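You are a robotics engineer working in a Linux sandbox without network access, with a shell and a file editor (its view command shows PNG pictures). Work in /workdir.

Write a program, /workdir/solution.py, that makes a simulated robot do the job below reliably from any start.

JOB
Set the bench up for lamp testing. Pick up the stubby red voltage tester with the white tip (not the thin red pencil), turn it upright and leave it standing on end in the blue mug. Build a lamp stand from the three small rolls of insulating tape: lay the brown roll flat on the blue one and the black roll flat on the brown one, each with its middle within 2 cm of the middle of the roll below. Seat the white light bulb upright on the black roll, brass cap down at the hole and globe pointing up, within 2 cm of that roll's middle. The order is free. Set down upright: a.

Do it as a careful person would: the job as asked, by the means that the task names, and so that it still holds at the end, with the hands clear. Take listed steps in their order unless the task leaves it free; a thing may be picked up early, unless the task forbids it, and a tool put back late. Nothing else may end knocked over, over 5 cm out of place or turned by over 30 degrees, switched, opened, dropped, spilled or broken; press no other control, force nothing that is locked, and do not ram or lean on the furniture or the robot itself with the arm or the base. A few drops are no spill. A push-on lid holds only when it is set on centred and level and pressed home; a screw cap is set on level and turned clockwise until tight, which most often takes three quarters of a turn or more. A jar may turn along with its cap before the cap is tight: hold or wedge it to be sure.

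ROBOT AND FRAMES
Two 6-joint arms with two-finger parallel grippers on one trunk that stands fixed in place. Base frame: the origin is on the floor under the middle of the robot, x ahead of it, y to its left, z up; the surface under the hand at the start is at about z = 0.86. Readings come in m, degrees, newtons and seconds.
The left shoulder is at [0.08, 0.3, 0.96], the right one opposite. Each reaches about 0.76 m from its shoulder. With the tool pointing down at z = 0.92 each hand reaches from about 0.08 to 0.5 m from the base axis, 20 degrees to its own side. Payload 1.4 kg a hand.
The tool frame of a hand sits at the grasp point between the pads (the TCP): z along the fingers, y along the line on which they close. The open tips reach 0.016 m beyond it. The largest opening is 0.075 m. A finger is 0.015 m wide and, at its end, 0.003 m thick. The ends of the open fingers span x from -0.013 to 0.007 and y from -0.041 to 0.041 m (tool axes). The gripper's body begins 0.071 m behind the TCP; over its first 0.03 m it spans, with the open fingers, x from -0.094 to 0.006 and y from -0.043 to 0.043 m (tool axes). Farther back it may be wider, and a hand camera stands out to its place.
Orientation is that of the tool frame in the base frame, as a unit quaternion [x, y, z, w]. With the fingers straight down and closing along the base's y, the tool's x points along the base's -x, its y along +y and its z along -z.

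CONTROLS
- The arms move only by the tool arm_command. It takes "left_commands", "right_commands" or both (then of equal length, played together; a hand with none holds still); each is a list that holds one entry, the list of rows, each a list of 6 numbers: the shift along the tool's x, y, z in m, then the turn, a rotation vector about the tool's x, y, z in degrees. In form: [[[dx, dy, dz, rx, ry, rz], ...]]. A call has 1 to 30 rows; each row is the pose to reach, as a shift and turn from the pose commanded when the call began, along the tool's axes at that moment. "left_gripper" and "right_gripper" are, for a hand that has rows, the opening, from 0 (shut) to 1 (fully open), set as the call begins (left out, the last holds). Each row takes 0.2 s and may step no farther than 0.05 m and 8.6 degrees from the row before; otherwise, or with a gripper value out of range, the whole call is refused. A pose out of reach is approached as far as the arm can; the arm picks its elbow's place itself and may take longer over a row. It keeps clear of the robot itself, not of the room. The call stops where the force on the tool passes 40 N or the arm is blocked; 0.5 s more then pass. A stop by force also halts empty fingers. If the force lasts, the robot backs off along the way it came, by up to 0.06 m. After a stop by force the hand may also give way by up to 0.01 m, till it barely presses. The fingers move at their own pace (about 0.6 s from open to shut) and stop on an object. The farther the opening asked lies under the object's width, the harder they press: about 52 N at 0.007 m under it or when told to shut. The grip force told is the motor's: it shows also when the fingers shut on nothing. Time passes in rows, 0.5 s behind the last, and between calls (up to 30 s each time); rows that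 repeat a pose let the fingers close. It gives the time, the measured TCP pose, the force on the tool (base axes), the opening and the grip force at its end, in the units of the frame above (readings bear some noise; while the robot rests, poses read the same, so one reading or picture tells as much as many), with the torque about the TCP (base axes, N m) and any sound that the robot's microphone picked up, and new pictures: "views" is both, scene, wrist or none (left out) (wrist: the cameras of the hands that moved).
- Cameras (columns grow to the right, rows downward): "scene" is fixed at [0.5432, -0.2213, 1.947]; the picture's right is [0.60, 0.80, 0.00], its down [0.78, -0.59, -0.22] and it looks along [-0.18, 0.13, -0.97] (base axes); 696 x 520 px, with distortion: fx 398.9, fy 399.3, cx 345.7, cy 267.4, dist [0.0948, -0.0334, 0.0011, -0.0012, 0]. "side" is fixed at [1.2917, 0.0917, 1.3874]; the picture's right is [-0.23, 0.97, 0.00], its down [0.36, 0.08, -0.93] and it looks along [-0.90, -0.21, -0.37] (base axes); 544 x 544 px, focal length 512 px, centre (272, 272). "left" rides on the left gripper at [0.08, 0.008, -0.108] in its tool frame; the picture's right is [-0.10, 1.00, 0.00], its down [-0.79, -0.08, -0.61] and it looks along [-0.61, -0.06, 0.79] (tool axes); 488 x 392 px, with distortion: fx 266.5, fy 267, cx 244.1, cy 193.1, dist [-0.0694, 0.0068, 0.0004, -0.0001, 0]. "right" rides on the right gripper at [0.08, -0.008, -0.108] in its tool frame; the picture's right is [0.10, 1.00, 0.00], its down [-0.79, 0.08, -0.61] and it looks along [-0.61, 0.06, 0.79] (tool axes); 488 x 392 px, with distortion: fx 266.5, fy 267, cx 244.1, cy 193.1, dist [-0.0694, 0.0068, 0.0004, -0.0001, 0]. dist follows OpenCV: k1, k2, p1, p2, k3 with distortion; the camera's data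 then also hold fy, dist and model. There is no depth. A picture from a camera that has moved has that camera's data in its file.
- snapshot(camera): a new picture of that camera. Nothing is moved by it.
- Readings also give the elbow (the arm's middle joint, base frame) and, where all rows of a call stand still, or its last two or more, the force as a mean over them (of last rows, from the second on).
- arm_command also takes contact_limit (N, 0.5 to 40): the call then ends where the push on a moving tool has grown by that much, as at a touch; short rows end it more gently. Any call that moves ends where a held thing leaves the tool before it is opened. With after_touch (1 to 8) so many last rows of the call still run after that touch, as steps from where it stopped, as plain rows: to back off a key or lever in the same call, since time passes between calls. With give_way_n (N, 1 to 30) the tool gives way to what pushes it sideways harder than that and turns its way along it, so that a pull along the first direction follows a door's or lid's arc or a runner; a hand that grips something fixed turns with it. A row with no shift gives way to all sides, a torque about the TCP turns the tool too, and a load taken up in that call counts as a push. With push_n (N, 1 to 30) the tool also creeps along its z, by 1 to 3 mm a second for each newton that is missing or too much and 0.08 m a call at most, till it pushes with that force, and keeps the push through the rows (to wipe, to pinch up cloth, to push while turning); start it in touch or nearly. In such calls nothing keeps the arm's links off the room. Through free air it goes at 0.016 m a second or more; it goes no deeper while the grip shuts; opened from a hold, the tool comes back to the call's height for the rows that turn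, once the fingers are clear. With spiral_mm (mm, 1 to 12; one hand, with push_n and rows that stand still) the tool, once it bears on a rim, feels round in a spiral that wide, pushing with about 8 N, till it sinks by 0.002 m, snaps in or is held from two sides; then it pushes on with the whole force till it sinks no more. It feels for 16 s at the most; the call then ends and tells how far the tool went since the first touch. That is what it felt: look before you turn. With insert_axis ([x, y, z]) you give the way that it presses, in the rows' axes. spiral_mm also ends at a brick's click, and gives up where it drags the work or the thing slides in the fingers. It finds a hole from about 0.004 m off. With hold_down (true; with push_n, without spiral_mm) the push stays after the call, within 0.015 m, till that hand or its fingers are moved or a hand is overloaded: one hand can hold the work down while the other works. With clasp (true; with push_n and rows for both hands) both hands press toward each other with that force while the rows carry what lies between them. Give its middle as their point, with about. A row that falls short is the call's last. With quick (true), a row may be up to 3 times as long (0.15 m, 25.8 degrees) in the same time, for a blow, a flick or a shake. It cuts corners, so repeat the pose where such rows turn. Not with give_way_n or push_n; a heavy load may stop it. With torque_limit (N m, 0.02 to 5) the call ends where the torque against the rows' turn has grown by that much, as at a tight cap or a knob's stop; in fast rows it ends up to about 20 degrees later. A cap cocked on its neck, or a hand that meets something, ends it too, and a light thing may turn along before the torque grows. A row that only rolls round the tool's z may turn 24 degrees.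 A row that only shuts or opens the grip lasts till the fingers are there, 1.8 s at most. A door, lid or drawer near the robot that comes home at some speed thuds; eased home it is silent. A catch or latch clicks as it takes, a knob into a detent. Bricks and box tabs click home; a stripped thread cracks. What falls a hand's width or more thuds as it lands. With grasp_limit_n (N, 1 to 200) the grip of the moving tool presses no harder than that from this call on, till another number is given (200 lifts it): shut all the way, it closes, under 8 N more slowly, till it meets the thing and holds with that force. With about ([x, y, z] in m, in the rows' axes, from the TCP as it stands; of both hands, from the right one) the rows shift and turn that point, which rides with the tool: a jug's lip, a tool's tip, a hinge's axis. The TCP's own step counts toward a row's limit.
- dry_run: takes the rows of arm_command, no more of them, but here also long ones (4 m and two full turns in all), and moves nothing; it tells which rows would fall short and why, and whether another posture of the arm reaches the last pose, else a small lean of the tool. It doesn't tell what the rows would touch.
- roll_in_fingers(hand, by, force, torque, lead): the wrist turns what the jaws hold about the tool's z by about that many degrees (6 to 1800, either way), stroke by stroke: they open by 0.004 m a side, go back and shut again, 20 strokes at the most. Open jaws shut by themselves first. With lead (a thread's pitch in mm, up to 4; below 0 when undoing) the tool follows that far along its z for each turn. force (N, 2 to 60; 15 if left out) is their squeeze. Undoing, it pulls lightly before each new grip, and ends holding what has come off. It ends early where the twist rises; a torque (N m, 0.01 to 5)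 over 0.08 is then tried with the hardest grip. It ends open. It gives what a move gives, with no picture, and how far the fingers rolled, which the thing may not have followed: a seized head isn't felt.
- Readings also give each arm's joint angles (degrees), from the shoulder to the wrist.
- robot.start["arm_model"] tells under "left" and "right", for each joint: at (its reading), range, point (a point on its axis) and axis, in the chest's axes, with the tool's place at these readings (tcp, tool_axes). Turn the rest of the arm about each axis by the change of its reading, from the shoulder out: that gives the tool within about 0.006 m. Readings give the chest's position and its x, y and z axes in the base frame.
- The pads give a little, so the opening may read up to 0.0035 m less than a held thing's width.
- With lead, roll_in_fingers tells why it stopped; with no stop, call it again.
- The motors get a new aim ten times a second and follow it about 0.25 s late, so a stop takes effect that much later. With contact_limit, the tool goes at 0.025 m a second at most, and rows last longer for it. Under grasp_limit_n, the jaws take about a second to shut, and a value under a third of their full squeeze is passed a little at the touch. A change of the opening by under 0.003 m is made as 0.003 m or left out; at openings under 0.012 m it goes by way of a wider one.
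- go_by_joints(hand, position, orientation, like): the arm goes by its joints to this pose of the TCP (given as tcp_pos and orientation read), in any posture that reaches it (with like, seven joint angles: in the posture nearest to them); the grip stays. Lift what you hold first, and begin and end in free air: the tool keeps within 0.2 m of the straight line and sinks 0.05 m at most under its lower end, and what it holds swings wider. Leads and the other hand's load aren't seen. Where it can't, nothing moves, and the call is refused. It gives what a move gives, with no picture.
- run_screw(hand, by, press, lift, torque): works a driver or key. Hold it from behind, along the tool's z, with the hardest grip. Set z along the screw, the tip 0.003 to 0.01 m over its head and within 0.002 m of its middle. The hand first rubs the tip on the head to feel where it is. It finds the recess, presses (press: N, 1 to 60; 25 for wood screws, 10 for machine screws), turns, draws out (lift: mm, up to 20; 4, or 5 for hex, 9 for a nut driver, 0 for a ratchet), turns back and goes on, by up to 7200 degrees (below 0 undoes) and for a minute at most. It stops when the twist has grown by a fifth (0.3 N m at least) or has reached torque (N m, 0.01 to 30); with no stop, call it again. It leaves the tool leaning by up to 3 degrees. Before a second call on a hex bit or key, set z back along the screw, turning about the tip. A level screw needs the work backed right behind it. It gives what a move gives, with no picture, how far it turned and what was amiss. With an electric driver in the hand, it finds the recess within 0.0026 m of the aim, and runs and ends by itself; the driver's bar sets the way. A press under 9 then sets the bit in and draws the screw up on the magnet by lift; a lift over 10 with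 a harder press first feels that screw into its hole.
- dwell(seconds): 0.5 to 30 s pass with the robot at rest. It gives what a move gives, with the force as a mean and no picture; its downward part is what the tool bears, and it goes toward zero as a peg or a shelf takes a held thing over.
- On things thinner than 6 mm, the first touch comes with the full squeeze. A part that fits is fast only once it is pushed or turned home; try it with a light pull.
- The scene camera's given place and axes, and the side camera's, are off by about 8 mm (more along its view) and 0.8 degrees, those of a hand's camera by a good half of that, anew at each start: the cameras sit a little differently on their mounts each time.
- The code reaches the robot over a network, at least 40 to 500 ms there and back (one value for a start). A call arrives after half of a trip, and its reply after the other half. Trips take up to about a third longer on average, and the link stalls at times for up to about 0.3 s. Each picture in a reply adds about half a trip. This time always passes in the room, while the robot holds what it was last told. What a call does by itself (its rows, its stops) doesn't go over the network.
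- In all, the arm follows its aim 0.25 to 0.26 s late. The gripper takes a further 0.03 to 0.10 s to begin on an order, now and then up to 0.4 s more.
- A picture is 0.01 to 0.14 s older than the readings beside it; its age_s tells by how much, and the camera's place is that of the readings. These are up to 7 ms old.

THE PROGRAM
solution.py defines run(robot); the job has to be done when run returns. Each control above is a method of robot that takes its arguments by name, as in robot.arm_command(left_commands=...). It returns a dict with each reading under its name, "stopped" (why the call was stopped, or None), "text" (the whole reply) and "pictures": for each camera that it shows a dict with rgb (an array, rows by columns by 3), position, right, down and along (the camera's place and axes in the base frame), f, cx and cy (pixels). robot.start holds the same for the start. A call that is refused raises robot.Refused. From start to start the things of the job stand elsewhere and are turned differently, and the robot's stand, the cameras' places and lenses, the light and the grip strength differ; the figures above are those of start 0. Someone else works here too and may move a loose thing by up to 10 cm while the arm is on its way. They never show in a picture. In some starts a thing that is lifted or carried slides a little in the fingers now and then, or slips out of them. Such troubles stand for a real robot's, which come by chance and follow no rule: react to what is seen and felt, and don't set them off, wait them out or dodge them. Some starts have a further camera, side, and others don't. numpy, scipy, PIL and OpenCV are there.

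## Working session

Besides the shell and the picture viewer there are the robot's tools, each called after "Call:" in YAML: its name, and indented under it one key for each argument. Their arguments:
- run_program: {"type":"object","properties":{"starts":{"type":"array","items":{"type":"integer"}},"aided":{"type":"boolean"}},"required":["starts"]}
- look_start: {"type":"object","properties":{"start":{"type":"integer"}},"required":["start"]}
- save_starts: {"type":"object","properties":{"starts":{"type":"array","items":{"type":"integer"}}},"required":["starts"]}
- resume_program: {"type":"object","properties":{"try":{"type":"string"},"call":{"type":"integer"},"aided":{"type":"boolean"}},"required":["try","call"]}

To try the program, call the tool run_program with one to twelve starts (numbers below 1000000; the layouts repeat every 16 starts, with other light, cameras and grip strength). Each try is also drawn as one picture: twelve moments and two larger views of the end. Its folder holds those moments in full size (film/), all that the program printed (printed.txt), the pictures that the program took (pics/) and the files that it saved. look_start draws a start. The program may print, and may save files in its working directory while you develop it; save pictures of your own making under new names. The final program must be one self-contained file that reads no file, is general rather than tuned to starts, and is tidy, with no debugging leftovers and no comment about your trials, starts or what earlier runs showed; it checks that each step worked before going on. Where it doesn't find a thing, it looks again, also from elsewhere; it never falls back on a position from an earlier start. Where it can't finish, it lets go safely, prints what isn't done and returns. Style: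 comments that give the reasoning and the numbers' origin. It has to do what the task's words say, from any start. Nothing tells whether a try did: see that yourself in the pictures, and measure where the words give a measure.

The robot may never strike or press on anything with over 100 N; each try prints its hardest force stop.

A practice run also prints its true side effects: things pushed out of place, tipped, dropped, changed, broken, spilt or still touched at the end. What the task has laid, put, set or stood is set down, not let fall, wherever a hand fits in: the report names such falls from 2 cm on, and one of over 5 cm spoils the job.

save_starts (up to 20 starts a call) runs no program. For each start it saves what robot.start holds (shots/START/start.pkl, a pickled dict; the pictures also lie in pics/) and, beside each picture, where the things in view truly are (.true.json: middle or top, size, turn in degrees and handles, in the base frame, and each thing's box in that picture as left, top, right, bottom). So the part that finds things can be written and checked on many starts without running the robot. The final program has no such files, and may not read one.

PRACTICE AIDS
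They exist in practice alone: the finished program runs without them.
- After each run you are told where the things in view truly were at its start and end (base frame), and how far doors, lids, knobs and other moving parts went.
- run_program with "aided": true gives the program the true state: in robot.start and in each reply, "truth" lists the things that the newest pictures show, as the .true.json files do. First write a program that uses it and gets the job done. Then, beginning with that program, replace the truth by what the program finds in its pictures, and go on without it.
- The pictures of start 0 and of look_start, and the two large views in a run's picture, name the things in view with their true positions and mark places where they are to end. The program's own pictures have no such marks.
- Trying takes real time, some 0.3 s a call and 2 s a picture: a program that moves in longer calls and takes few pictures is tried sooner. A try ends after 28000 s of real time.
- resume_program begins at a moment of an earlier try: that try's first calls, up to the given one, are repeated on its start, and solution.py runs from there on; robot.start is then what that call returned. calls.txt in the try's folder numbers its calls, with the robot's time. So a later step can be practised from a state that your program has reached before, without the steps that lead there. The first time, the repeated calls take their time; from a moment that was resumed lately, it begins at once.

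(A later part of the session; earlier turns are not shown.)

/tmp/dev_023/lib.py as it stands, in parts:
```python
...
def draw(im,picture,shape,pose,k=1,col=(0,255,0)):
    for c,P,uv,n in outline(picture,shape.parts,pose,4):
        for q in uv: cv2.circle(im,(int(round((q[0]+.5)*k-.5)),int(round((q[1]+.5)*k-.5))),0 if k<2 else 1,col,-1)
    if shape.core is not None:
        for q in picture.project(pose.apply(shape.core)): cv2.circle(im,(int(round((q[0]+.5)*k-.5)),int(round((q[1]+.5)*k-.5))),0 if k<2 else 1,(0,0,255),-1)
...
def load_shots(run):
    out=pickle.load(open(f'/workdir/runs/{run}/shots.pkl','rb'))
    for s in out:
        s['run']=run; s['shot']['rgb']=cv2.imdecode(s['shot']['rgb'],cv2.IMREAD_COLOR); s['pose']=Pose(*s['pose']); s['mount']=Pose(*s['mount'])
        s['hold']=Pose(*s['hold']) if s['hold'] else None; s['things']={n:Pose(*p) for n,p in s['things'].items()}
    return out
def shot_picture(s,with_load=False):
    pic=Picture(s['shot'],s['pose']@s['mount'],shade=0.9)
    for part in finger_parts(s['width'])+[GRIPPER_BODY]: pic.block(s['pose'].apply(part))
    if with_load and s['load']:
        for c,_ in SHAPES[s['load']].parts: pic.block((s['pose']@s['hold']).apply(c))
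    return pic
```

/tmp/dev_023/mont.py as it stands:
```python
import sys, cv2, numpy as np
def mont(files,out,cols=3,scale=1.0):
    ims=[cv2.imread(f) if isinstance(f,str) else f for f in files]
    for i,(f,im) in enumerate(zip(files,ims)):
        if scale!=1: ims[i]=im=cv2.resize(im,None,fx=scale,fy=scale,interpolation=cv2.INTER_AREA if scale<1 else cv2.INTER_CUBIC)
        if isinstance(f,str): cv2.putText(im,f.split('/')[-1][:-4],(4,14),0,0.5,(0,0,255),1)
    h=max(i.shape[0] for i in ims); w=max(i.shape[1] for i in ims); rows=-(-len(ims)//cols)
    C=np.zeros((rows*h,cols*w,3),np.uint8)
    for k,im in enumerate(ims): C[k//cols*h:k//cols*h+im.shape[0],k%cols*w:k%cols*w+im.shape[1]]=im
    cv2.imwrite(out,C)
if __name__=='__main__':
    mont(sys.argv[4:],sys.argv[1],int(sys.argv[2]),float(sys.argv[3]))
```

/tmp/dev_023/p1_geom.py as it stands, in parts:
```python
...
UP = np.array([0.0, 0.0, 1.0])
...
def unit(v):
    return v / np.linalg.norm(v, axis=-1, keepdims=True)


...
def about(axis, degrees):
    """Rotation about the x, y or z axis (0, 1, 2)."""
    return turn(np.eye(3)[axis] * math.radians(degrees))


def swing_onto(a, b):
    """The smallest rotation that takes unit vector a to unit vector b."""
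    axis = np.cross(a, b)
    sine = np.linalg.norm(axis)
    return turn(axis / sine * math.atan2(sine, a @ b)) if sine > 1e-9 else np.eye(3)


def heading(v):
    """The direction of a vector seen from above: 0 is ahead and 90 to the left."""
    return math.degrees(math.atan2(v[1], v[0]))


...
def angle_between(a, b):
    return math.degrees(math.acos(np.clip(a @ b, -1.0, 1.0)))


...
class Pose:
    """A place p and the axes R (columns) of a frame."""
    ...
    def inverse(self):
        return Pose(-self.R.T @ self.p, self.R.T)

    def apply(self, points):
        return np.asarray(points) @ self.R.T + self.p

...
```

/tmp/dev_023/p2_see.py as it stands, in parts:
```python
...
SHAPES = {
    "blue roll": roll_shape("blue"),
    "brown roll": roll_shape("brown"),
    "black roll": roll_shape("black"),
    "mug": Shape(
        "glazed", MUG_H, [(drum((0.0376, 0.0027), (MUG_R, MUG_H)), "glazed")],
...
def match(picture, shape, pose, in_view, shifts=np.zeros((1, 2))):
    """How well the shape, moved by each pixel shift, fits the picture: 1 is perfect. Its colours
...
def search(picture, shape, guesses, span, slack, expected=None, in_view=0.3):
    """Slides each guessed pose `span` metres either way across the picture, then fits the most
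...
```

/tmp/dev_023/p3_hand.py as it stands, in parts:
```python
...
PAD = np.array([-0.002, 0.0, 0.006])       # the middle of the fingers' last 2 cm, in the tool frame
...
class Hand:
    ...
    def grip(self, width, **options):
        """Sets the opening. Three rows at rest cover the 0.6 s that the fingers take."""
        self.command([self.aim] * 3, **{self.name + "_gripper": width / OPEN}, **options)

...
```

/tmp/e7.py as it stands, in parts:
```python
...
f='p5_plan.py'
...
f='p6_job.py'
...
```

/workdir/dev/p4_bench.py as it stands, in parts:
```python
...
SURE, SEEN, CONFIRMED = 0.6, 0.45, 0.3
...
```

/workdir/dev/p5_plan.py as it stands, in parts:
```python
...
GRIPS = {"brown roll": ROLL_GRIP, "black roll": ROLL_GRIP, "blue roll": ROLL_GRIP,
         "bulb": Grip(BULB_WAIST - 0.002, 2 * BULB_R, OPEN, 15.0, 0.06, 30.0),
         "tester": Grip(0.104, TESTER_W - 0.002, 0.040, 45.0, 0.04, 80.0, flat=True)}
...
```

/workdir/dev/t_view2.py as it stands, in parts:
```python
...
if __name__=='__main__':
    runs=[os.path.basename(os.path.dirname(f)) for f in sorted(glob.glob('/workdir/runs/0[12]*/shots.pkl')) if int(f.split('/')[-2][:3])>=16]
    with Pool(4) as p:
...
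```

```bash
cd /workdir; grep -av "settle" runs/023_start232/log.txt | awk '/===== brown/{exit} {print}' | cut -c1-165 | grep -av "survey 0.14" | sed 's/ shift .*scores/ /' | head -150
```

```text
[0 0]       TRUTH voltage [0.485, 0.194, 0.87] yaw 69.0 tilt 0 [0.86, 0.88]
[0 0]       TRUTH mug [0.675, -0.028, 0.907] yaw -109.0 tilt 0 [0.86, 0.955]
[0 0]       TRUTH roll of [0.482, -0.182, 0.869] yaw -160.0 tilt 0 [0.86, 0.879]
[0 0]       TRUTH roll of [0.595, -0.275, 0.869] yaw 59.0 tilt 0 [0.86, 0.879]
[0 0]       TRUTH roll of [0.464, -0.06, 0.869] yaw 137.0 tilt 0 [0.86, 0.879]
[0 0]       TRUTH lamp ma [0.487, -0.306, 0.906] yaw -101.0 tilt 0 [0.86, 0.953]
[4 12] mounts (array([ 0.4,  1. , -0.2]), 0.69) (array([1.8, 1.3, 0.8]), 0.74)
[5 12] survey None ['blu', 'bro', 'bla', 'mug', 'bul', 'tes']  WIDE-blu:0.97 WIDE-bro:0.97 WIDE-bla:0.87 WIDE-mug:0.87 WIDE-bul:0.87 WIDE-tes:0.87 blu[ 570.6 -268.2 
[5 12] plan tester ('left', 'cost 2.2', array([ -0.8,  -4.9, -80.5]), 'stop', None)
[5 12] ===== tester 
[7 28]   travel left [ 416.9  173.3 1001. ] [ 14.5  -5.  -83.9] spare 104 miss [ 0.6 -1.3 -1.6]
[9 29] look tester moved 0.7 at [430.8 128.8 870. ] rel [ 23.3 -37.7 133.7]   tes:0.85 bla:0.00
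[9 29] plan tester ('left', 'cost 2.3', array([ -0.8,  -4.9, -80.6]), 'stop', None)
[10 34]   travel left [457.1 202.1 911. ] [ -0.5  -5.  -84.1] spare 63 miss [ 1.5  0.1 -2.2]
[13 37] look tester moved 0.3 at [432.  128.6 870. ] rel [70.5 -1.9 47. ]   tes:0.70 bro:0.00 bla:0.00 mug:0.0
[14 38]   grip 0.04 -> 40.0 N 0.1 F [-5.8, 1.3, -1.4]
[17 42] look tester moved 0.4 at [432.5 128.9 870. ] rel [86.5  0.5 37. ]   tes:0.67 bro:0.00 bla:0.00 mug:0.0
[19 45] look tester moved 0.2 at [432.2 129.1 870. ] rel [100.    0.1  20.9]   tes:0.65 bro:0.00 bla:0.00 mug:
[20 47]   grip 0.0 -> 23.0 N 42.8 F [-1.2, -1.1, 1.2]
[21 48]       TRUTH voltage [0.485, 0.195, 0.897] yaw 70.0 tilt 1 [0.886, 0.907]
[22 49] hold tester True pad in thing [  5.7   0.1 103.1] lean 85.8 side -0.1 w 23.0
[24 54]       TRUTH voltage [0.667, 0.143, 0.872] yaw 74.0 tilt 87 [0.86, 0.885]
[24 54] STOPPED stopped in row 14 (left hand): the held thing left the tool; the commanded pose is now the measured one | 
[25 55] TROUBLE the tester slipped out of the fingers
[26 56]   grip 0.075 -> 74.8 N 0.0 F [-0.7, 0.1, -0.9]
[28 65]   travel left [ 186.9  571.8 1020. ] [15.  0. -0.] spare 107 miss [ 0.  -0.1 -3.1]
[29 65] update tester [184.  -45.3 -37.5]
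[29 65] survey None ['blu', 'bro', 'bla', 'mug', 'bul', 'tes']  blu:0.97 bro:0.97 bla:0.87 gla:0.83 whi:0.87 red:0.00 WIDE-tes:0.84 blu[ 570.6 -268.2  860. ] bro[ 45
[29 65] plan tester ('left', 'cost 14.3', array([ 36.8,  27.9, -32. ]), 'stop', (array([438.2, 299.1, 870. ]), 80))
[29 65] ===== tester 
[31 97]   travel left [542.6 120.7 992. ] [ 36.   29.1 -33.8] spare 43 miss [ 4.4 -0.5 -0.2]
[32 97] update tester [3.  8.4 0.9]
[33 98] look tester moved 0.2 at [619.7  76.3 870. ] rel [ 34.8 -74.8 121. ]   tes:0.82 bro:0.00 bla:0.00 mug:
[33 98] plan tester ('left', 'cost 17.1', array([ 39.7, -25.1,  41.1]), 'stop', (array([477.7,  68.6, 870. ]), 160))
[34 112]   travel left [618.9 190.9 908.7] [ 39.1 -26.3  42.6] spare 26 miss [ 0.3  0.1 -2.5]
[36 114] look tester moved 0.2 at [619.5  76.5 870. ] rel [-41.2 -65.5  94.5]   tes:0.78 bla:0.69 mug:0.56
[38 116] look tester moved 1.1 at [617.3  76.  870. ] rel [-48.8 -67.4  73.5]   tes:0.54 bla:0.71 mug:0.53
[40 119] look tester moved 0.1 at [615.   76.5 870. ] rel [-48.5 -67.1  68.9]   tes:0.55 bla:0.66 mug:0.50
[44 124] look tester moved 0.4 at [618.3  75.8 870. ] rel [-49.8 -61.6  50.3]   tes:0.48 bla:0.68 mug:0.32
[45 126]       TRUTH voltage [0.681, 0.136, 0.879] yaw 117.0 tilt 99 [0.864, 0.895]
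[45 126]   grip 0.0 -> 19.3 N 41.6 F [-7.9, 0.3, -1.5]
[46 128]       TRUTH voltage [0.676, 0.136, 0.895] yaw 117.0 tilt 100 [0.878, 0.912]
[47 129] hold tester False pad in thing [-0.  10.1 99.4] lean 53.8 side -0.0 w 19.3
[49 135]       TRUTH voltage [0.502, 0.072, 0.897] yaw 159.0 tilt 91 [0.872, 0.921]
[49 135]   travel left [449.4  78.9 903.8] [35.8  5.6 -7.8] spare 123 miss [ 2.9 -1.1  0.9]
[50 136] hold tester False pad in thing [-0.  10.1 99.4] lean 53.8 side -0.0 w 19.3
[51 137]       TRUTH voltage [0.502, 0.072, 0.887] yaw 159.0 tilt 91 [0.862, 0.911]
[52 138]       TRUTH voltage [0.504, 0.071, 0.885] yaw 159.0 tilt 91 [0.86, 0.909]
[53 140]       TRUTH voltage [0.51, 0.068, 0.883] yaw 159.0 tilt 91 [0.86, 0.906]
[54 141]       TRUTH voltage [0.512, 0.066, 0.882] yaw 159.0 tilt 91 [0.86, 0.904]
[56 144]       TRUTH voltage [0.498, 0.074, 0.885] yaw 159.0 tilt 91 [0.86, 0.911]
[57 146]       TRUTH voltage [0.504, 0.07, 0.882] yaw 159.0 tilt 91 [0.86, 0.905]
[58 147]       TRUTH voltage [0.506, 0.069, 0.881] yaw 159.0 tilt 91 [0.86, 0.903]
[58 147]   release tester foot [549.2  41.6 876.4] F [-0.6, -0.7, 2.7]
[59 148]       TRUTH voltage [0.508, 0.069, 0.872] yaw 160.0 tilt 87 [0.86, 0.885]
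[59 148]   grip 0.044300000000000006 -> 44.2 N 0.0 F [-0.1, 1.1, 1.2]
[60 151] plan tester ('right', 'cost 3.0', array([  13.4,  -15.7, -117. ]), 'stop', None)
[60 151] ===== tester 
[62 161]   travel left [ 186.9  571.8 1020. ] [15.  0. -0.] spare 96 miss [-1.6 -2.3 -3.3]
[64 171]   travel right [ 433.    51.1 1009.2] [  28.6  -15.6 -117.7] spare 69 miss [ 1.5 -2.5 -0.3]
[66 172] look tester moved 3.5 at [550.5  44.1 870. ] rel [ 61.7   6.6 190.5]   tes:0.85 bro:0.00 bla:0.95 mug
[66 172] plan tester ('right', 'cost 4.2', array([  17.6,  -13.8, -115.8]), 'stop', None)
[67 176]   travel right [453.9  71.7 920.4] [  17.8  -13.6 -116.5] spare 22 miss [ 0.6 -1.8 -1.6]
[70 179] look tester moved 0.6 at [550.9  44.  870. ] rel [80.8  4.9 81.2]   tes:0.88 blu:0.00 bro:0.00 bla:0.
[74 183] look tester moved 0.7 at [551.5  45.  870. ] rel [79.1  0.7 81. ]   tes:0.87 blu:0.00 bro:0.00 bla:0.
[75 184]   grip 0.04 -> 40.0 N 0.0 F [-3.2, -3.6, -1.2]
[78 188] look tester moved 0.3 at [551.2  44.8 870. ] rel [85.   0.5 62.8]   tes:0.86 blu:0.00 bro:0.00 bla:0.
[81 192] look tester moved 0.7 at [551.1  46.2 870. ] rel [91.6 -1.3 47.1]   tes:0.79 blu:0.00 bro:0.00 bla:0.
[82 194]       TRUTH voltage [0.508, 0.068, 0.875] yaw 160.0 tilt 101 [0.859, 0.892]
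[82 194]   grip 0.0 -> 19.3 N 41.4 F [-2.9, -4.8, -0.3]
[83 195]       TRUTH voltage [0.506, 0.066, 0.894] yaw 160.0 tilt 100 [0.878, 0.91]
[84 196] hold tester True pad in thing [ -0.4   0.8 101.7] lean 69.6 side -0.2 w 19.3
[86 203]       TRUTH voltage [0.572, -0.13, 1.021] yaw 25.0 tilt 94 [0.946, 1.095]
[86 203]   travel right [ 557.1 -128.7 1056.3] [46.6 -6.   1.2] spare 32 miss [ 3.2 -1.5  5.7]
[87 203] hold tester False pad in thing [ -0.4   0.8 101.7] lean 69.6 side -0.2 w 19.3
[87 203] look mug moved 1.4 at [655.4  -7.3 860. ] rel [ 39.3  98.5 222.6]   mug:0.88 blu:0.00 bro:0.00 bla:0.00 
[88 207]       TRUTH voltage [0.674, -0.015, 1.05] yaw -165.0 tilt 91 [0.974, 1.126]
[88 207]   travel right [ 641.1  -16.2 1086.3] [76.6 -6.   1.2] spare 32 miss [ 3.2 -1.7  7.2]
[90 209]       TRUTH voltage [0.675, -0.015, 1.049] yaw -166.0 tilt 91 [0.973, 1.125]
[91 210] hold tester True pad in thing [-1.5 -7.6 85.3] lean 67.1 side -0.0 w 19.3
[92 210] TROUBLE the tester cannot be set down as it is held
[93 212]       TRUTH voltage [0.672, -0.016, 1.065] yaw -167.0 tilt 91 [0.989, 1.141]
[94 219]       TRUTH voltage [0.508, 0.069, 0.884] yaw 160.0 tilt 100 [0.869, 0.898]
[94 219]   travel right [454.6  78.6 891.9] [  18.1  -14.4 -116.2] spare 34 miss [ 3.  -1.7  1.6]
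[96 221]       TRUTH voltage [0.509, 0.07, 0.876] yaw 160.0 tilt 100 [0.862, 0.891]
[97 223]       TRUTH voltage [0.514, 0.072, 0.875] yaw 160.0 tilt 101 [0.861, 0.89]
[98 224]       TRUTH voltage [0.518, 0.073, 0.875] yaw 160.0 tilt 101 [0.859, 0.891]
[99 226]       TRUTH voltage [0.511, 0.069, 0.876] yaw 161.0 tilt 99 [0.862, 0.89]
[100 227]       TRUTH voltage [0.506, 0.063, 0.876] yaw 160.0 tilt 100 [0.862, 0.89]
[101 229]       TRUTH voltage [0.509, 0.064, 0.875] yaw 160.0 tilt 101 [0.86, 0.89]
[102 230]       TRUTH voltage [0.51, 0.065, 0.875] yaw 160.0 tilt 101 [0.86, 0.891]
[102 230]   release tester foot [533.4  45.8 880.4] F [-0.2, 0.6, 3.2]
[103 232]       TRUTH voltage [0.511, 0.067, 0.872] yaw 158.0 tilt 87 [0.86, 0.885]
[103 232]   grip 0.044300000000000006 -> 44.2 N 0.1 F [-0.4, -0.1, 3.7]
[104 234]       TRUTH voltage [0.511, 0.066, 0.872] yaw 158.0 tilt 87 [0.86, 0.885]
[105 235]   grip 0.075 -> 75.0 N 0.0 F [0.7, 0.4, -0.9]
[108 248]   travel right [ 186.9 -572.  1020. ] [15. -0.  0.] spare 107 miss [-0.8 -0.6 -1.5]
[109 249]   travel left [ 186.9  571.8 1020. ] [15.  0. -0.] spare 96 miss [ 0.  -0.4 -0.1]
[110 249] update tester [17.  -0.8 -2. ]
[110 249] survey None ['blu', 'bro', 'bla', 'mug', 'bul', 'tes']  blu:0.97 bro:0.97 bla:0.87 gla:0.83 whi:0.87 red:0.82 blu[ 570.6 -268.2  860. ] bro[ 456.9 -177.2  
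[110 249] plan tester ('right', 'cost 3.7', array([  15.4,  -20.5, -116.6]), 'stop', None)
[110 249] ===== tester 
[111 254]   grip 0.075 -> 75.0 N 0.0 F [3.7, -2.1, 1.2]
[113 263]   travel right [ 428.4   58.  1009.5] [  30.4  -20.5 -116.6] spare 60 miss [2.3 0.5 2.1]
[115 264] look tester moved 0.9 at [551.4  43.8 870. ] rel [ 37.2  17.1 182.1]   tes:0.87 bro:0.00 bla:0.98 mu
[115 264] plan tester ('right', 'cost 3.8', array([  15.4,  -20.6, -116.3]), 'stop', None)
[116 269]   travel right [450.8  78.7 919.5] [  15.3  -20.6 -116.3] spare 12 miss [ 1.9 -0.8 -2.2]
[118 270] look tester moved 0.2 at [551.4  43.3 870. ] rel [77.3  3.8 94.3]   tes:0.89 blu:0.00 bro:0.00 bla:0
[119 273]   grip 0.04000000000000001 -> 40.0 N 0.0 F [-4.4, -5.5, -0.4]
[122 276] look tester moved 0.3 at [551.3  43.4 870. ] rel [83.9  1.8 72.6]   tes:0.88 blu:0.00 bro:0.00 bla:0
[125 280] look tester moved 0.3 at [551.2  43.  870. ] rel [91.9  1.9 50.9]   tes:0.66 blu:0.00 bro:0.00 bla:0
[126 282]   grip 0.0 -> 19.3 N 41.5 F [-0.8, 0.4, -0.1]
[127 283]       TRUTH voltage [0.509, 0.063, 0.896] yaw 159.0 tilt 96 [0.881, 0.912]
[128 284] hold tester True pad in thing [ -0.3   3.1 104.4] lean 65.8 side 0.1 w 19.3
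[130 291]       TRUTH voltage [0.577, -0.166, 1.017] yaw 16.0 tilt 90 [0.943, 1.09]
[130 291]   travel right [ 561.5 -165.5 1059. ] [45.8  4.  -1.2] spare 23 miss [ 1.7 -0.8  7. ]
[131 292] hold tester True pad in thing [ -0.2   1.5 104. ] lean 65.4 side 0.2 w 19.3
[131 292] look mug moved 0.5 at [655.3  -7.8 860. ] rel [ 24.6 113.3 235.1]   mug:0.79 blu:0.00 bro:0.00 bla:0
[132 296]       TRUTH voltage [0.671, -0.017, 1.053] yaw -148.0 tilt 89 [0.977, 1.129]
[132 296]   travel right [ 636.8  -21.6 1088.8] [75.3  4.1 -1.1] spare 25 miss [3.6 0.5 5.5]
[134 298]       TRUTH voltage [0.676, -0.014, 1.054] yaw -148.0 tilt 89 [0.978, 1.13]
[135 299] hold tester True pad in thing [-0.1  2.2 88.8] lean 64.7 side 0.1 w 19.3
[136 299] TROUBLE the tester cannot be set down as it is held
[137 300]       TRUTH voltage [0.675, -0.013, 1.06] yaw -147.0 tilt 89 [0.984, 1.136]
[138 307]       TRUTH voltage [0.51, 0.065, 0.896] yaw 159.0 tilt 96 [0.881, 0.91]
[139 308]   travel right [452.9  78.9 900.5] [  19.4  -19.8 -116.8] spare 23 miss [ 2.2 -0.9  1.2]
[140 309]       TRUTH voltage [0.51, 0.066, 0.884] yaw 159.0 tilt 93 [0.871, 0.897]
[141 311]   release tester foot [537.4  50.7 870.2] F [2.9, 4.8, 1.5]
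[142 313]   grip 0.044300000000000006 -> 44.2 N 0.0 F [0.9, 0.3, 0.3]
[145 325]   travel right [ 186.9 -572.  1020. ] [15. -0.  0.] spare 106 miss [-1.6 -2.2 -0.4]
[146 325] update tester [14.5 -4.6 -2. ]
[146 325] survey None ['blu', 'bro', 'bla', 'mug', 'bul', 'tes']  blu:0.97 bro:0.97 bla:0.86 gla:0.84 whi:0.87 red:0.83 blu[ 570.6 -268.2  860. ] bro[ 456.9 -177.2  
[146 325] plan tester ('right', 'cost 4.2', array([  17.4,  -14.1, -115. ]), 'stop', None)
[146 325] ===== tester 
[147 330]   grip 0.075 -> 75.0 N 0.0 F [1.8, -0.9, 0.5]
[149 340]   travel right [ 434.3   54.1 1010.4] [  32.6  -13.9 -115.6] spare 60 miss [ 2.1 -1.1 -0.7]
[151 341] look tester moved 0.5 at [552.3  45.9 870. ] rel [ 39.6  18.4 176.7]   tes:0.85 bro:0.00 bla:0.96 mu
[151 341] plan tester ('right', 'cost 4.8', array([  19.5,  -18.7, -115.2]), 'stop', None)
[152 345]   travel right [449.5  78.  920.5] [  19.6  -18.7 -115.3] spare 16 miss [ 1.7 -2.1 -2. ]
[155 348] look tester moved 1.0 at [552.5  44.8 870. ] rel [78.   6.6 93.6]   tes:0.88 blu:0.00 bro:0.00 bla:0
[158 351] look tester moved 0.6 at [552.9  44.3 870. ] rel [77.   0.5 91. ]   tes:0.89 blu:0.00 bro:0.00 bla:0
[159 353]   grip 0.04 -> 40.0 N 0.1 F [0.7, 2.3, 0.9]
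[162 356] look tester moved 0.2 at [553.   44.2 870. ] rel [85.2  0.5 69.8]   tes:0.72 blu:0.00 bro:0.00 bla:0
[166 361] look tester moved 0.3 at [553.5  44.7 870. ] rel [89.6  1.3 54.3]   tes:0.65 blu:0.00 bro:0.00 bla:0
[167 363]   grip 0.0 -> 19.3 N 40.7 F [0.1, 0.7, 0.1]
[168 364]       TRUTH voltage [0.512, 0.068, 0.899] yaw 158.0 tilt 99 [0.884, 0.914]
[169 365] hold tester True pad in thing [ -0.3   4.6 103.1] lean 63.3 side -0.4 w 19.3
[171 371]       TRUTH voltage [0.515, -0.018, 1.021] yaw 33.0 tilt 89 [0.947, 1.096]
[171 371]   travel right [ 494.5  -18.8 1057.8] [43.3  3.8 -1.8] spare 21 miss [ 2.8 -2.9  4.5]
[172 372] hold tester True pad in thing [ -0.2   3.7 103. ] lean 62.2 side -0.3 w 19.3
```

```bash
cd /workdir/dev; cat > /tmp/t.py <<'E'
import sys; sys.path.insert(0,'/workdir/dev')
from lib import *
S=[s for s in load_shots('023_start232') if s['tag']=='hold' and s['load']=='tester']
ims=[]
for i,s in enumerate(S):
    if s['n'] in (87,91,131,135):
        pic=shot_picture(s); im=np.ascontiguousarray(np.asarray(s['shot']['rgb'])[:,:,::-1]).copy()
        draw(im,pic,SHAPES['tester'],s['pose']@s['hold']); draw(im,pic,SHAPES['tester'],s['pose']@S[i-1]['hold'],col=(255,255,0))
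        print(s['n'],match(pic,SHAPES['tester'],s['pose']@s['hold'],0.3),match(pic,SHAPES['tester'],s['pose']@S[i-1]['hold'],0.3),pic.wood)
        ims.append(cv2.resize(im[:300,100:400],None,fx=1.5,fy=1.5))
cv2.imwrite('/workdir/v/a.png',np.hstack(ims))
E
python /tmp/t.py
```

```text
87 [0.6] [0.6] [153.1 135.   99. ]
91 [0.4] [0.1] [180. 152. 105.]
131 [0.7] [0.6] [170.1 150.5 111.1]
135 [0.4] [0.2] [180. 152. 105.]
```

View /workdir/v/a.png

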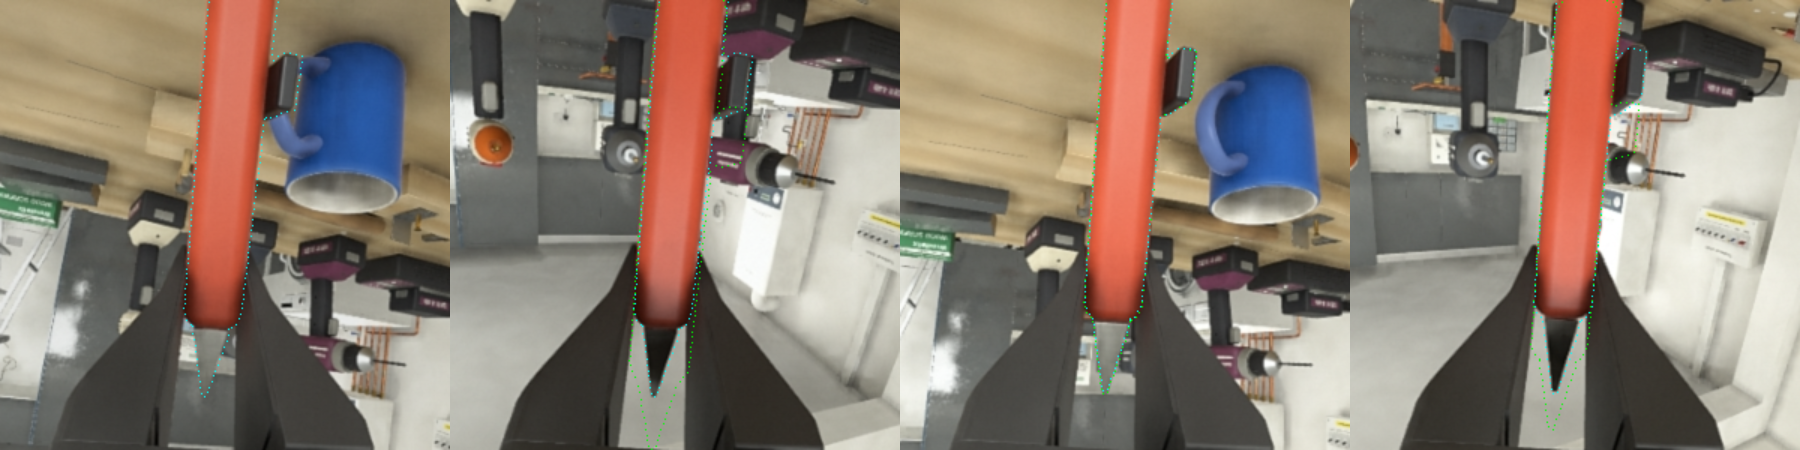

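```bash
cd /workdir/dev; cat > t_hold3.py <<'E'
from lib import *
import dataclasses
T=SHAPES['tester']
BODY=dataclasses.replace(T,parts=[T.parts[0],T.parts[2]],marks=[m for m in T.marks if m[2]!='tip'])
def check(picture,shape,tool,old):
    pad=Pose(PAD)
    guesses = [tool @ pad @ Pose([0, 0, d], about(1, degrees)) @ pad.inverse() @ old for d in (0.0, -0.007, 0.007) for degrees in (0, -10, 10, -20, 20)]
    slack = [0.008] * 3 + [6, 6, 2]
    pose, score = search(picture, shape, guesses, 0.012, slack, tool @ old)
    base=match(picture, shape, tool @ old, 0.3)[0]
    if score < np.clip(1.5 * base, CONFIRMED, SURE): return old,score,base,0
    hold = tool.inverse() @ pose
    slide = (hold @ old.inverse()).apply(PAD) - PAD
    if abs(slide[1]) < 0.004 and np.linalg.norm(slide) < 0.02: return hold,score,base,1
    return old,score,base,0
def d(h):
    g=h.inverse(); return np.r_[1000*g.apply(PAD),angle_between(g.R[:,2],-UP)]
def one(run):
    S=load_shots(run); out=[]; prev=None
    for s in S:
        if s['load']!='tester':
            if s['tag']=='look' and s['name']=='tester':
                hold=s['pose'].inverse()@s['things']['tester']; axis = unit(hold.R[:, 2] * [1, 0, 1]); grip=GRIPS['tester']
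                sq, creep = swing_onto(hold.R[:, 2], axis), grip.creep(angle_between(hold.R[:, 2], axis))
                hold = Pose(sq @ hold.p * [1, 0, 1] - creep * axis, sq @ hold.R); prev= hold @ Pose(np.zeros(3), about(2, (heading(hold.R[1]) + 45) % 90 - 45)); prevs=[prev,prev]; k=0
            continue
        if s['tag']!='hold': continue
        pic=shot_picture(s); r=[check(pic,sh,s['pose'],p) for sh,p in zip((T,BODY),prevs)]
        out.append((run,s['n'],k,[(d(p),d(x[0]),*x[1:]) for p,x in zip(prevs,r)])); prevs=[x[0] for x in r]; k+=1
    return out
from multiprocessing import Pool
if __name__=='__main__':
    runs=[os.path.basename(os.path.dirname(f)) for f in sorted(glob.glob('/workdir/runs/0[12]*/shots.pkl')) if int(f.split('/')[-2][:3])>=16]
    with Pool(2) as p: R=sum(p.map(one,runs),[])
    pickle.dump(R,open('/tmp/hold3.pkl','wb'))
    for k in (0,1):
        for j,n in enumerate(('full','body')):
            X=[r[3][j] for r in R if min(r[2],1)==k]; D=np.array([x[1]-x[0] for x in X]); print(k,n,len(X),'accepted',sum(x[4] for x in X),'median score',np.median([x[2] for x in X]).round(2),'rms change',np.sqrt((D**2).mean(0)))
    for r in R:
        a,b=r[3]
        if abs(a[1]-b[1]).max()>3.5 or (r[2] and max(abs(a[1]-a[0]).max(),abs(b[1]-b[0]).max())>3.5): print(r[0],r[1],r[2],'full',a[0],a[1],'%.2f %.2f'%a[2:4],'| body',b[1],'%.2f %.2f'%b[2:4])
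E
OMP_NUM_THREADS=1 python t_hold3.py
```

```text
0 full 89 accepted 65 median score 0.64 rms change [1.7 0.6 1.4 1.3]
0 body 89 accepted 64 median score 0.64 rms change [1.6 0.7 1.4 1.4]
1 full 153 accepted 20 median score 0.41 rms change [0.9 0.8 1.6 3.3]
1 body 153 accepted 37 median score 0.43 rms change [1.3 0.2 0.8 2.6]
016_start91 48 1 full [  2.2  -0.  105.4  90. ] [  1.5   0.1 105.1  81.6] 0.52 0.23 | body [  2.2  -0.  105.4  90. ] 0.24 0.02
017_start93 19 0 full [  6.2   0.  102.7 109.8] [ 11.3  -1.  104.7 114.4] 0.61 0.53 | body [  6.2   0.  102.7 109.8] 0.58 0.53
017_start93 22 1 full [ 11.3  -1.  104.7 114.4] [ 12.7  -1.5 104.9 116.1] 0.66 0.62 | body [ 13.3  -1.6 104.9 116.5] 0.69 0.53
018_start112 22 1 full [  5.4  -0.  102.4 109.6] [  6.1   0.2 104.  105.9] 0.60 0.44 | body [  5.4  -0.  102.4 109.6] 0.59 0.44
021_start203 27 1 full [  3.2  -0.1 100.   49.1] [ 2.4 -0.3 97.1 48.1] 0.75 0.72 | body [  5.   -0.  101.8  49.8] 0.33 0.38
021_start203 30 2 full [ 2.4 -0.3 97.1 48.1] [ 2.4 -0.3 97.1 48.1] 0.44 0.48 | body [  5.   -0.  101.8  49.8] 0.32 0.09
022_start204 31 1 full [  5.    0.   97.5 136.1] [  5.5   0.3  98.5 132.1] 0.66 0.33 | body [  5.5   0.3  98.5 132.1] 0.66 0.33
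022_start209 36 1 full [  8.1   1.4 102.  131.3] [  6.9   0.6 106.  130.2] 0.71 0.70 | body [  6.9   0.6 106.  130.2] 0.71 0.70
023_start232 91 2 full [ -0.4   2.1 101.5  68.3] [-1.6 -7.4 85.4 67.4] 0.44 0.15 | body [ -0.2   0.9 101.5  67.3] 0.49 0.49
023_start233 152 1 full [ -5.9   0.  102.9  62.6] [-12.5   0.7 106.4  78. ] 0.47 0.16 | body [ -7.4  -0.1 102.6  64.5] 0.59 0.58
023_start233 157 2 full [-12.5   0.7 106.4  78. ] [-12.5   0.7 106.4  78. ] 0.10 0.10 | body [ -7.4  -0.1 102.6  64.5] 0.40 0.34
023_start252 22 1 full [  1.8   0.1 104.3  90.3] [ 10.3   0.5 113.7  54.4] 0.63 0.29 | body [ 16.4  -0.2 112.2  60.6] 0.65 0.21
023_start252 25 2 full [ 10.3   0.5 113.7  54.4] [ 10.3   0.5 113.7  54.4] 0.26 0.25 | body [ 16.5  -0.5 113.5  58. ] 0.64 0.63
```

```bash
cd /workdir; grep -av "settle" runs/023_start233/log.txt | awk '/===== brown/{exit} {print}' | cut -c1-165 | grep -av "survey 0.14\|TRUTH roll\|TRUTH lamp" | sed 's/ shift .*scores/ /' | sed 's/WIDE-blu.*//' | head -150
```

```text
[0 0]       TRUTH voltage [0.503, 0.137, 0.87] yaw -177.0 tilt 0 [0.86, 0.88]
[0 0]       TRUTH mug [0.65, 0.029, 0.907] yaw 85.0 tilt 0 [0.86, 0.955]
[4 13] mounts (array([-6. ,  1.2,  5. ]), 0.71) (array([-5.3, -2.8, -2.4]), 0.72)
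[5 13] survey None ['blu', 'bro', 'bla', 'mug', 'bul', 'tes']  
[5 13] plan tester ('left', 'cost 5.4', array([  4.5,   2.2, -25.7]), 'stop', (array([502.8, 249.2, 870. ]), 100))
[5 13] ===== tester 
[6 32]   travel left [386.6 150.8 996.1] [  4.4   2.3 -27.5] spare 61 miss [1.  0.6 0.1]
[8 36] look tester moved 1.2 at [577.3 136.1 870. ] rel [-188.8  -23.2  134.9]   tes:0.84 bla:0.83
[8 36] plan tester ('left', 'cost 5.2', array([  4.5,   2.3, -27. ]), 'stop', (array([503.1, 250.4, 870. ]), 100))
[9 48]       TRUTH voltage [0.557, 0.09, 0.87] yaw -172.0 tilt 0 [0.86, 0.88]
[9 48]   travel left [441.5 125.7 906.1] [  4.4   2.4 -28.9] spare 66 miss [ 1.6 -1.1 -0.3]
[12 52] look tester moved None at [577.3 136.1 870. ] rel [-134.2    0.6   48.2]   tes:0.00
[12 52] TROUBLE the tester has moved
[14 60]   travel left [ 186.9  571.8 1020. ] [15.  0. -0.] spare 118 miss [-1.6 -1.9 -1.5]
[15 60] update tester [ 53.3 -42.3  -0. ]
[15 60] survey None ['blu', 'bro', 'bla', 'mug', 'bul', 'tes']  blu:0.98 bro:0.96 bla:0.88 gla:0.80 whi:0.86 red:0.00 WIDE-tes:0.83 blu[ 476.8 -143.4  860. ] bro[ 41
[15 60] plan tester ('left', 'cost 5.3', array([  9.3,  17.8, 118.3]), 'stop', None)
[15 60] ===== tester 
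[17 83]   travel left [ 512.6   95.6 1009.9] [ 24.5  17.7 118.8] spare 75 miss [ 0.  -0.3  0.6]
[19 86] look tester moved 1.9 at [628.6  95.  870. ] rel [ 11.6  38.4 169.3]   tes:0.85 blu:0.00 bla:0.55 mug:0.8
[19 86] plan tester ('left', 'cost 5.1', array([  9. ,  17.9, 117.3]), 'stop', None)
[20 99]   travel left [538.1  83.  919.9] [  9.2  17.8 117.8] spare 37 miss [-0.3  1.3 -2.3]
[23 102] look tester moved 0.5 at [628.7  95.4 870. ] rel [59.8 45.4 73.7]   tes:0.68 blu:0.00 bla:0.00 mug:0.52
[25 106] look tester moved 0.2 at [628.7  95.1 870. ] rel [66.3 47.7 55.9]   tes:0.69 blu:0.00 bla:0.00 mug:0.20
[28 110] look tester moved 0.7 at [628.3  94.2 870. ] rel [72.6 49.3 38.3]   tes:0.67 blu:0.00 bla:0.00 mug:0.00
[29 114]       TRUTH voltage [0.561, 0.111, 0.87] yaw -140.0 tilt 0 [0.86, 0.88]
[29 114]   grip 0.0 -> 23.5 N 43.9 F [-3.5, 4.2, -0.5]
[30 116] STOPPED stopped in row 4 (left hand): the held thing left the tool; the commanded pose is now the measured one | 
[31 117] TROUBLE the tester slipped out of the fingers
[32 119]   grip 0.075 -> 75.0 N 0.1 F [0.3, -1.9, -0.1]
[35 131]   travel left [ 186.9  571.8 1020. ] [15.  0. -0.] spare 121 miss [-0.9 -1.3 -1.3]
[36 131] update tester [-11.7  55.2   2. ]
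[36 131] survey None ['blu', 'bro', 'bla', 'mug', 'bul', 'tes']  blu:0.98 bro:0.95 bla:0.89 gla:0.80 whi:0.85 red:0.00 WIDE-tes:0.80 blu[ 476.8 -143.4  860. ] bro[ 4
[36 131] plan tester ('left', 'cost 2.4', array([  7.2,   8.6, 103.6]), 'stop', None)
[36 131] ===== tester 
[38 158]   travel left [ 518.5  116.8 1031.8] [ 22.5   8.3 105.6] spare 56 miss [-0.6 -0.3 -0.3]
[40 160] look tester moved 2.0 at [615.1 151.2 870. ] rel [ 39.2  -3.5 186. ]   tes:0.87 bla:0.61 mug:0.80
[40 160] plan tester ('left', 'cost 2.4', array([  7.2,   8.6, 103.3]), 'stop', None)
[41 165]   travel left [544.7 106.7 911.8] [  7.5   8.3 105.3] spare 29 miss [-0.6  0.  -0.4]
[43 168] look tester moved 0.3 at [614.9 151.9 870. ] rel [71.8 23.5 58.3]   tes:0.71 blu:0.00 bla:0.00 mug:0.60
[44 170]   grip 0.06578341604962995 -> 66.0 N 0.1 F [-0.2, -1.1, 1.1]
[46 173] look tester moved 0.7 at [614.9 151.  870. ] rel [78.2 27.3 40.6]   tes:0.73 blu:0.00 bla:0.00 mug:0.55
[52 182] look tester moved 0.5 at [615.1 151.6 870. ] rel [91.3 23.8 31.1]   tes:0.64 blu:0.00 bla:0.00 mug:0.20
[58 190] look tester moved 1.8 at [616.4 152.8 870. ] rel [95.5 25.8 31.1]   tes:0.63 blu:0.00 bla:0.00 mug:0.31
[64 198] look tester moved 0.8 at [616.8 153.4 870. ] rel [95.9 24.9 30.4]   tes:0.60 blu:0.00 bla:0.00 mug:0.30
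[70 207] look tester moved 0.2 at [617.2 153.2 870. ] rel [95.5 25.4 29.1]   tes:0.56 blu:0.00 bla:0.00 mug:0.30
[76 215] look tester moved 0.1 at [617.2 153.4 870. ] rel [95.1 24.  29.8]   tes:0.56 blu:0.00 bla:0.00 mug:0.26
[76 215] TROUBLE the fingers do not get round the tester
[77 217]   grip 0.075 -> 75.0 N 0.0 F [-1.9, -6.3, 11.5]
[80 229]   travel left [ 186.9  571.8 1020. ] [15.  0. -0.] spare 114 miss [-0.5  0.9 -0.9]
[81 229] survey None ['blu', 'bro', 'bla', 'mug', 'bul', 'tes']  blu:0.99 bro:0.97 bla:0.89 gla:0.80 whi:0.85 red:0.79 blu[ 476.8 -143.4  860. ] bro[ 412.6 -249.9  8
[81 229] plan tester ('left', 'cost 5.0', array([  9.1,   6.5, -62.1]), 'stop', (array([518.4, 147.5, 870. ]), -120))
[81 229] ===== tester 
[83 251]   travel left [ 454.6   99.  1022.8] [  8.8   7.  -64.9] spare 30 miss [ 1.9 -0.1  0.1]
[85 253] look tester moved 2.6 at [615.2 151.7 870. ] rel [-129.   -33.7  183.6]   tes:0.72 blu:0.00 bro:0.00 bla
[85 253] plan tester ('left', 'cost 5.1', array([ 11.5,  10.9, -61.6]), 'stop', (array([516.1, 266.3, 870. ]), 100))
[86 268]   travel left [505.   70.6 902.3] [ 11.   11.4 -64.4] spare 47 miss [-0.1 -0.5  0.6]
[88 271] look tester moved 3.0 at [616.4 151.3 870. ] rel [-123.    -6.9   64. ]   tes:0.49 blu:0.00 bro:0.00 bla
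[90 274] look tester moved 0.6 at [616.6 150.7 870. ] rel [-123.4    0.1   67.7]   tes:0.56 blu:0.00 bro:0.00 bla
[91 276]   grip 0.040000000000000015 -> 40.3 N 0.0 F [-0.1, 0.4, 0.2]
[95 282] look tester moved 0.0 at [616.6 150.7 870. ] rel [-112.9    0.1   51.5]   tes:0.42
[101 291] look tester moved 1.2 at [618.2 150.5 870. ] rel [-107.1   -1.6   43.2]   tes:0.46 blu:0.00 bro:0.00 bl
[107 300] look tester moved 0.5 at [618.3 149.6 870. ] rel [-107.1    0.6   35.7]   tes:0.46 blu:0.00 bro:0.00 bl
[113 308] look tester moved 0.3 at [618.3 149.9 870. ] rel [-108.     0.4   34.9]   tes:0.48 blu:0.00 bro:0.00 bl
[119 316] look tester moved 0.1 at [618.5 149.7 870. ] rel [-108.1    0.6   33.8]   tes:0.46 blu:0.00 bro:0.00 bl
[125 324] look tester moved 0.2 at [618.3 149.7 870. ] rel [-108.1    0.6   33.7]   tes:0.46 blu:0.00 bro:0.00 bl
[125 324] TROUBLE the fingers do not get round the tester
[126 326]   grip 0.075 -> 74.7 N 0.1 F [-8.1, -3.1, 5.7]
[129 338]   travel left [ 186.9  571.8 1020. ] [15.  0. -0.] spare 116 miss [-1.2 -0.3 -1.7]
[130 338] survey None ['blu', 'bro', 'bla', 'mug', 'bul', 'tes']  blu:0.98 bro:0.97 bla:0.87 gla:0.80 whi:0.85 red:0.74 blu[ 476.8 -143.4  860. ] bro[ 412.6 -249.9  
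[130 338] plan tester ('left', 'cost 5.1', array([  8.1,  24.2, 120.9]), 'stop', None)
[130 338] ===== tester 
[132 362]   travel left [ 536.5   81.4 1006.1] [ 23.   24.3 120.5] spare 57 miss [ 0.5  0.1 -1.1]
[134 365] look tester moved 2.6 at [615.1 150.3 870. ] rel [ 22.9 -22.9 157.1]   tes:0.83 blu:0.00 bla:0.00 mu
[134 365] plan tester ('left', 'cost 5.2', array([  7.7,  24.3, 119.9]), 'stop', None)
[135 379]   travel left [534.3  81.  916.1] [  7.6  24.4 119.5] spare 35 miss [-0.4  0.1 -2.9]
[137 381] look tester moved 0.4 at [615.3 149.6 870. ] rel [74.1  2.7 88.4]   tes:0.74 blu:0.00 bla:0.00 mug:0.44
[139 384] look tester moved 0.1 at [615.3 149.5 870. ] rel [75.8  0.8 88. ]   tes:0.76 blu:0.00 bla:0.00 mug:0.35
[140 387]   grip 0.04000000000000001 -> 40.3 N 0.2 F [-3.2, 2.9, 0.0]
[144 392] look tester moved 0.8 at [615.5 150.5 870. ] rel [85.7  0.1 66.6]   tes:0.70 blu:0.00 bla:0.00 mug:0.00
[146 395] look tester moved 0.2 at [615.5 150.6 870. ] rel [92.5 -0.1 51.1]   tes:0.57 blu:0.00 bro:0.00 bla:0.00
[147 397]   grip 0.0 -> 23.5 N 45.6 F [-5.4, 3.5, 0.4]
[148 399]       TRUTH voltage [0.557, 0.113, 0.894] yaw -143.0 tilt 4 [0.883, 0.906]
[149 400] hold tester True pad in thing [ -5.8   0.  102.9] lean 62.7 side -0.2 w 23.5
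[151 407]       TRUTH voltage [0.565, 0.127, 1.017] yaw -25.0 tilt 67 [0.944, 1.091]
[151 407]   travel left [ 570.1  116.9 1057.7] [39.5  6.5 -2.6] spare 16 miss [ 1.5 -0.8  4.8]
[152 408] hold tester True pad in thing [-13.    0.8 105.7] lean 79.2 side -1.8 w 23.2
[152 408] look mug moved 1.2 at [647.4   4.3 860. ] rel [  28.8 -103.1  211.9]   mug:0.86 blu:0.00 bla:0.00
[153 412]       TRUTH voltage [0.656, 0.013, 1.058] yaw 144.0 tilt 100 [0.982, 1.134]
[153 412]   travel left [ 636.9   11.  1092.4] [72.2 -3.6 -0.7] spare 43 miss [ 1.8 -2.4  4.1]
[155 415]       TRUTH voltage [0.659, 0.011, 1.056] yaw 144.0 tilt 100 [0.98, 1.131]
[156 416]       TRUTH voltage [0.659, 0.009, 1.055] yaw 145.0 tilt 100 [0.979, 1.131]
[157 417] hold tester False pad in thing [-13.    0.8 105.7] lean 79.2 side -1.8 w 23.2
[160 424]       TRUTH voltage [0.657, 0.008, 0.964] yaw 145.0 tilt 100 [0.889, 1.04]
[162 426] look mug moved 0.0 at [647.4   4.3 860. ] rel [122.9   3.5  54.1]   mug:0.42
[163 428]       TRUTH voltage [0.66, 0.006, 0.944] yaw 143.0 tilt 99 [0.868, 1.02]
[163 428]       TRUTH mug [0.652, 0.028, 0.907] yaw 86.0 tilt 0 [0.86, 0.955]
[164 430]       TRUTH voltage [0.663, 0.005, 0.953] yaw 142.0 tilt 98 [0.878, 1.029]
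[164 430]       TRUTH mug [0.654, 0.026, 0.907] yaw 87.0 tilt 0 [0.86, 0.955]
[165 432]       TRUTH voltage [0.665, 0.004, 0.949] yaw 143.0 tilt 99 [0.873, 1.025]
[166 433]       TRUTH voltage [0.665, 0.004, 0.946] yaw 143.0 tilt 99 [0.87, 1.022]
[166 433]   release tester foot [647.8   3.  869.8] F [-0.3, -0.7, 2.1]
[167 435]       TRUTH voltage [0.644, 0.014, 0.938] yaw 148.0 tilt 117 [0.867, 1.01]
[167 435]   grip 0.0482 -> 48.3 N 0.1 F [-0.1, -0.6, 1.3]
[170 448]   travel left [ 186.9  571.8 1020. ] [15.  0. -0.] spare 112 miss [-0.4 -0.2 -0.8]
[171 448] survey None ['blu', 'bro', 'bla', 'mug', 'bul', 'tes']  blu:0.98 bro:0.96 bla:0.87 gla:0.79 whi:0.85 blu[ 476.8 -143.4  860. ] bro[ 412.6 -249.9  860. ] bl
[171 448] plan brown roll ('right', 'cost 0.7', array([25. ,  0.8, -1.7]), 'stop', None)
```

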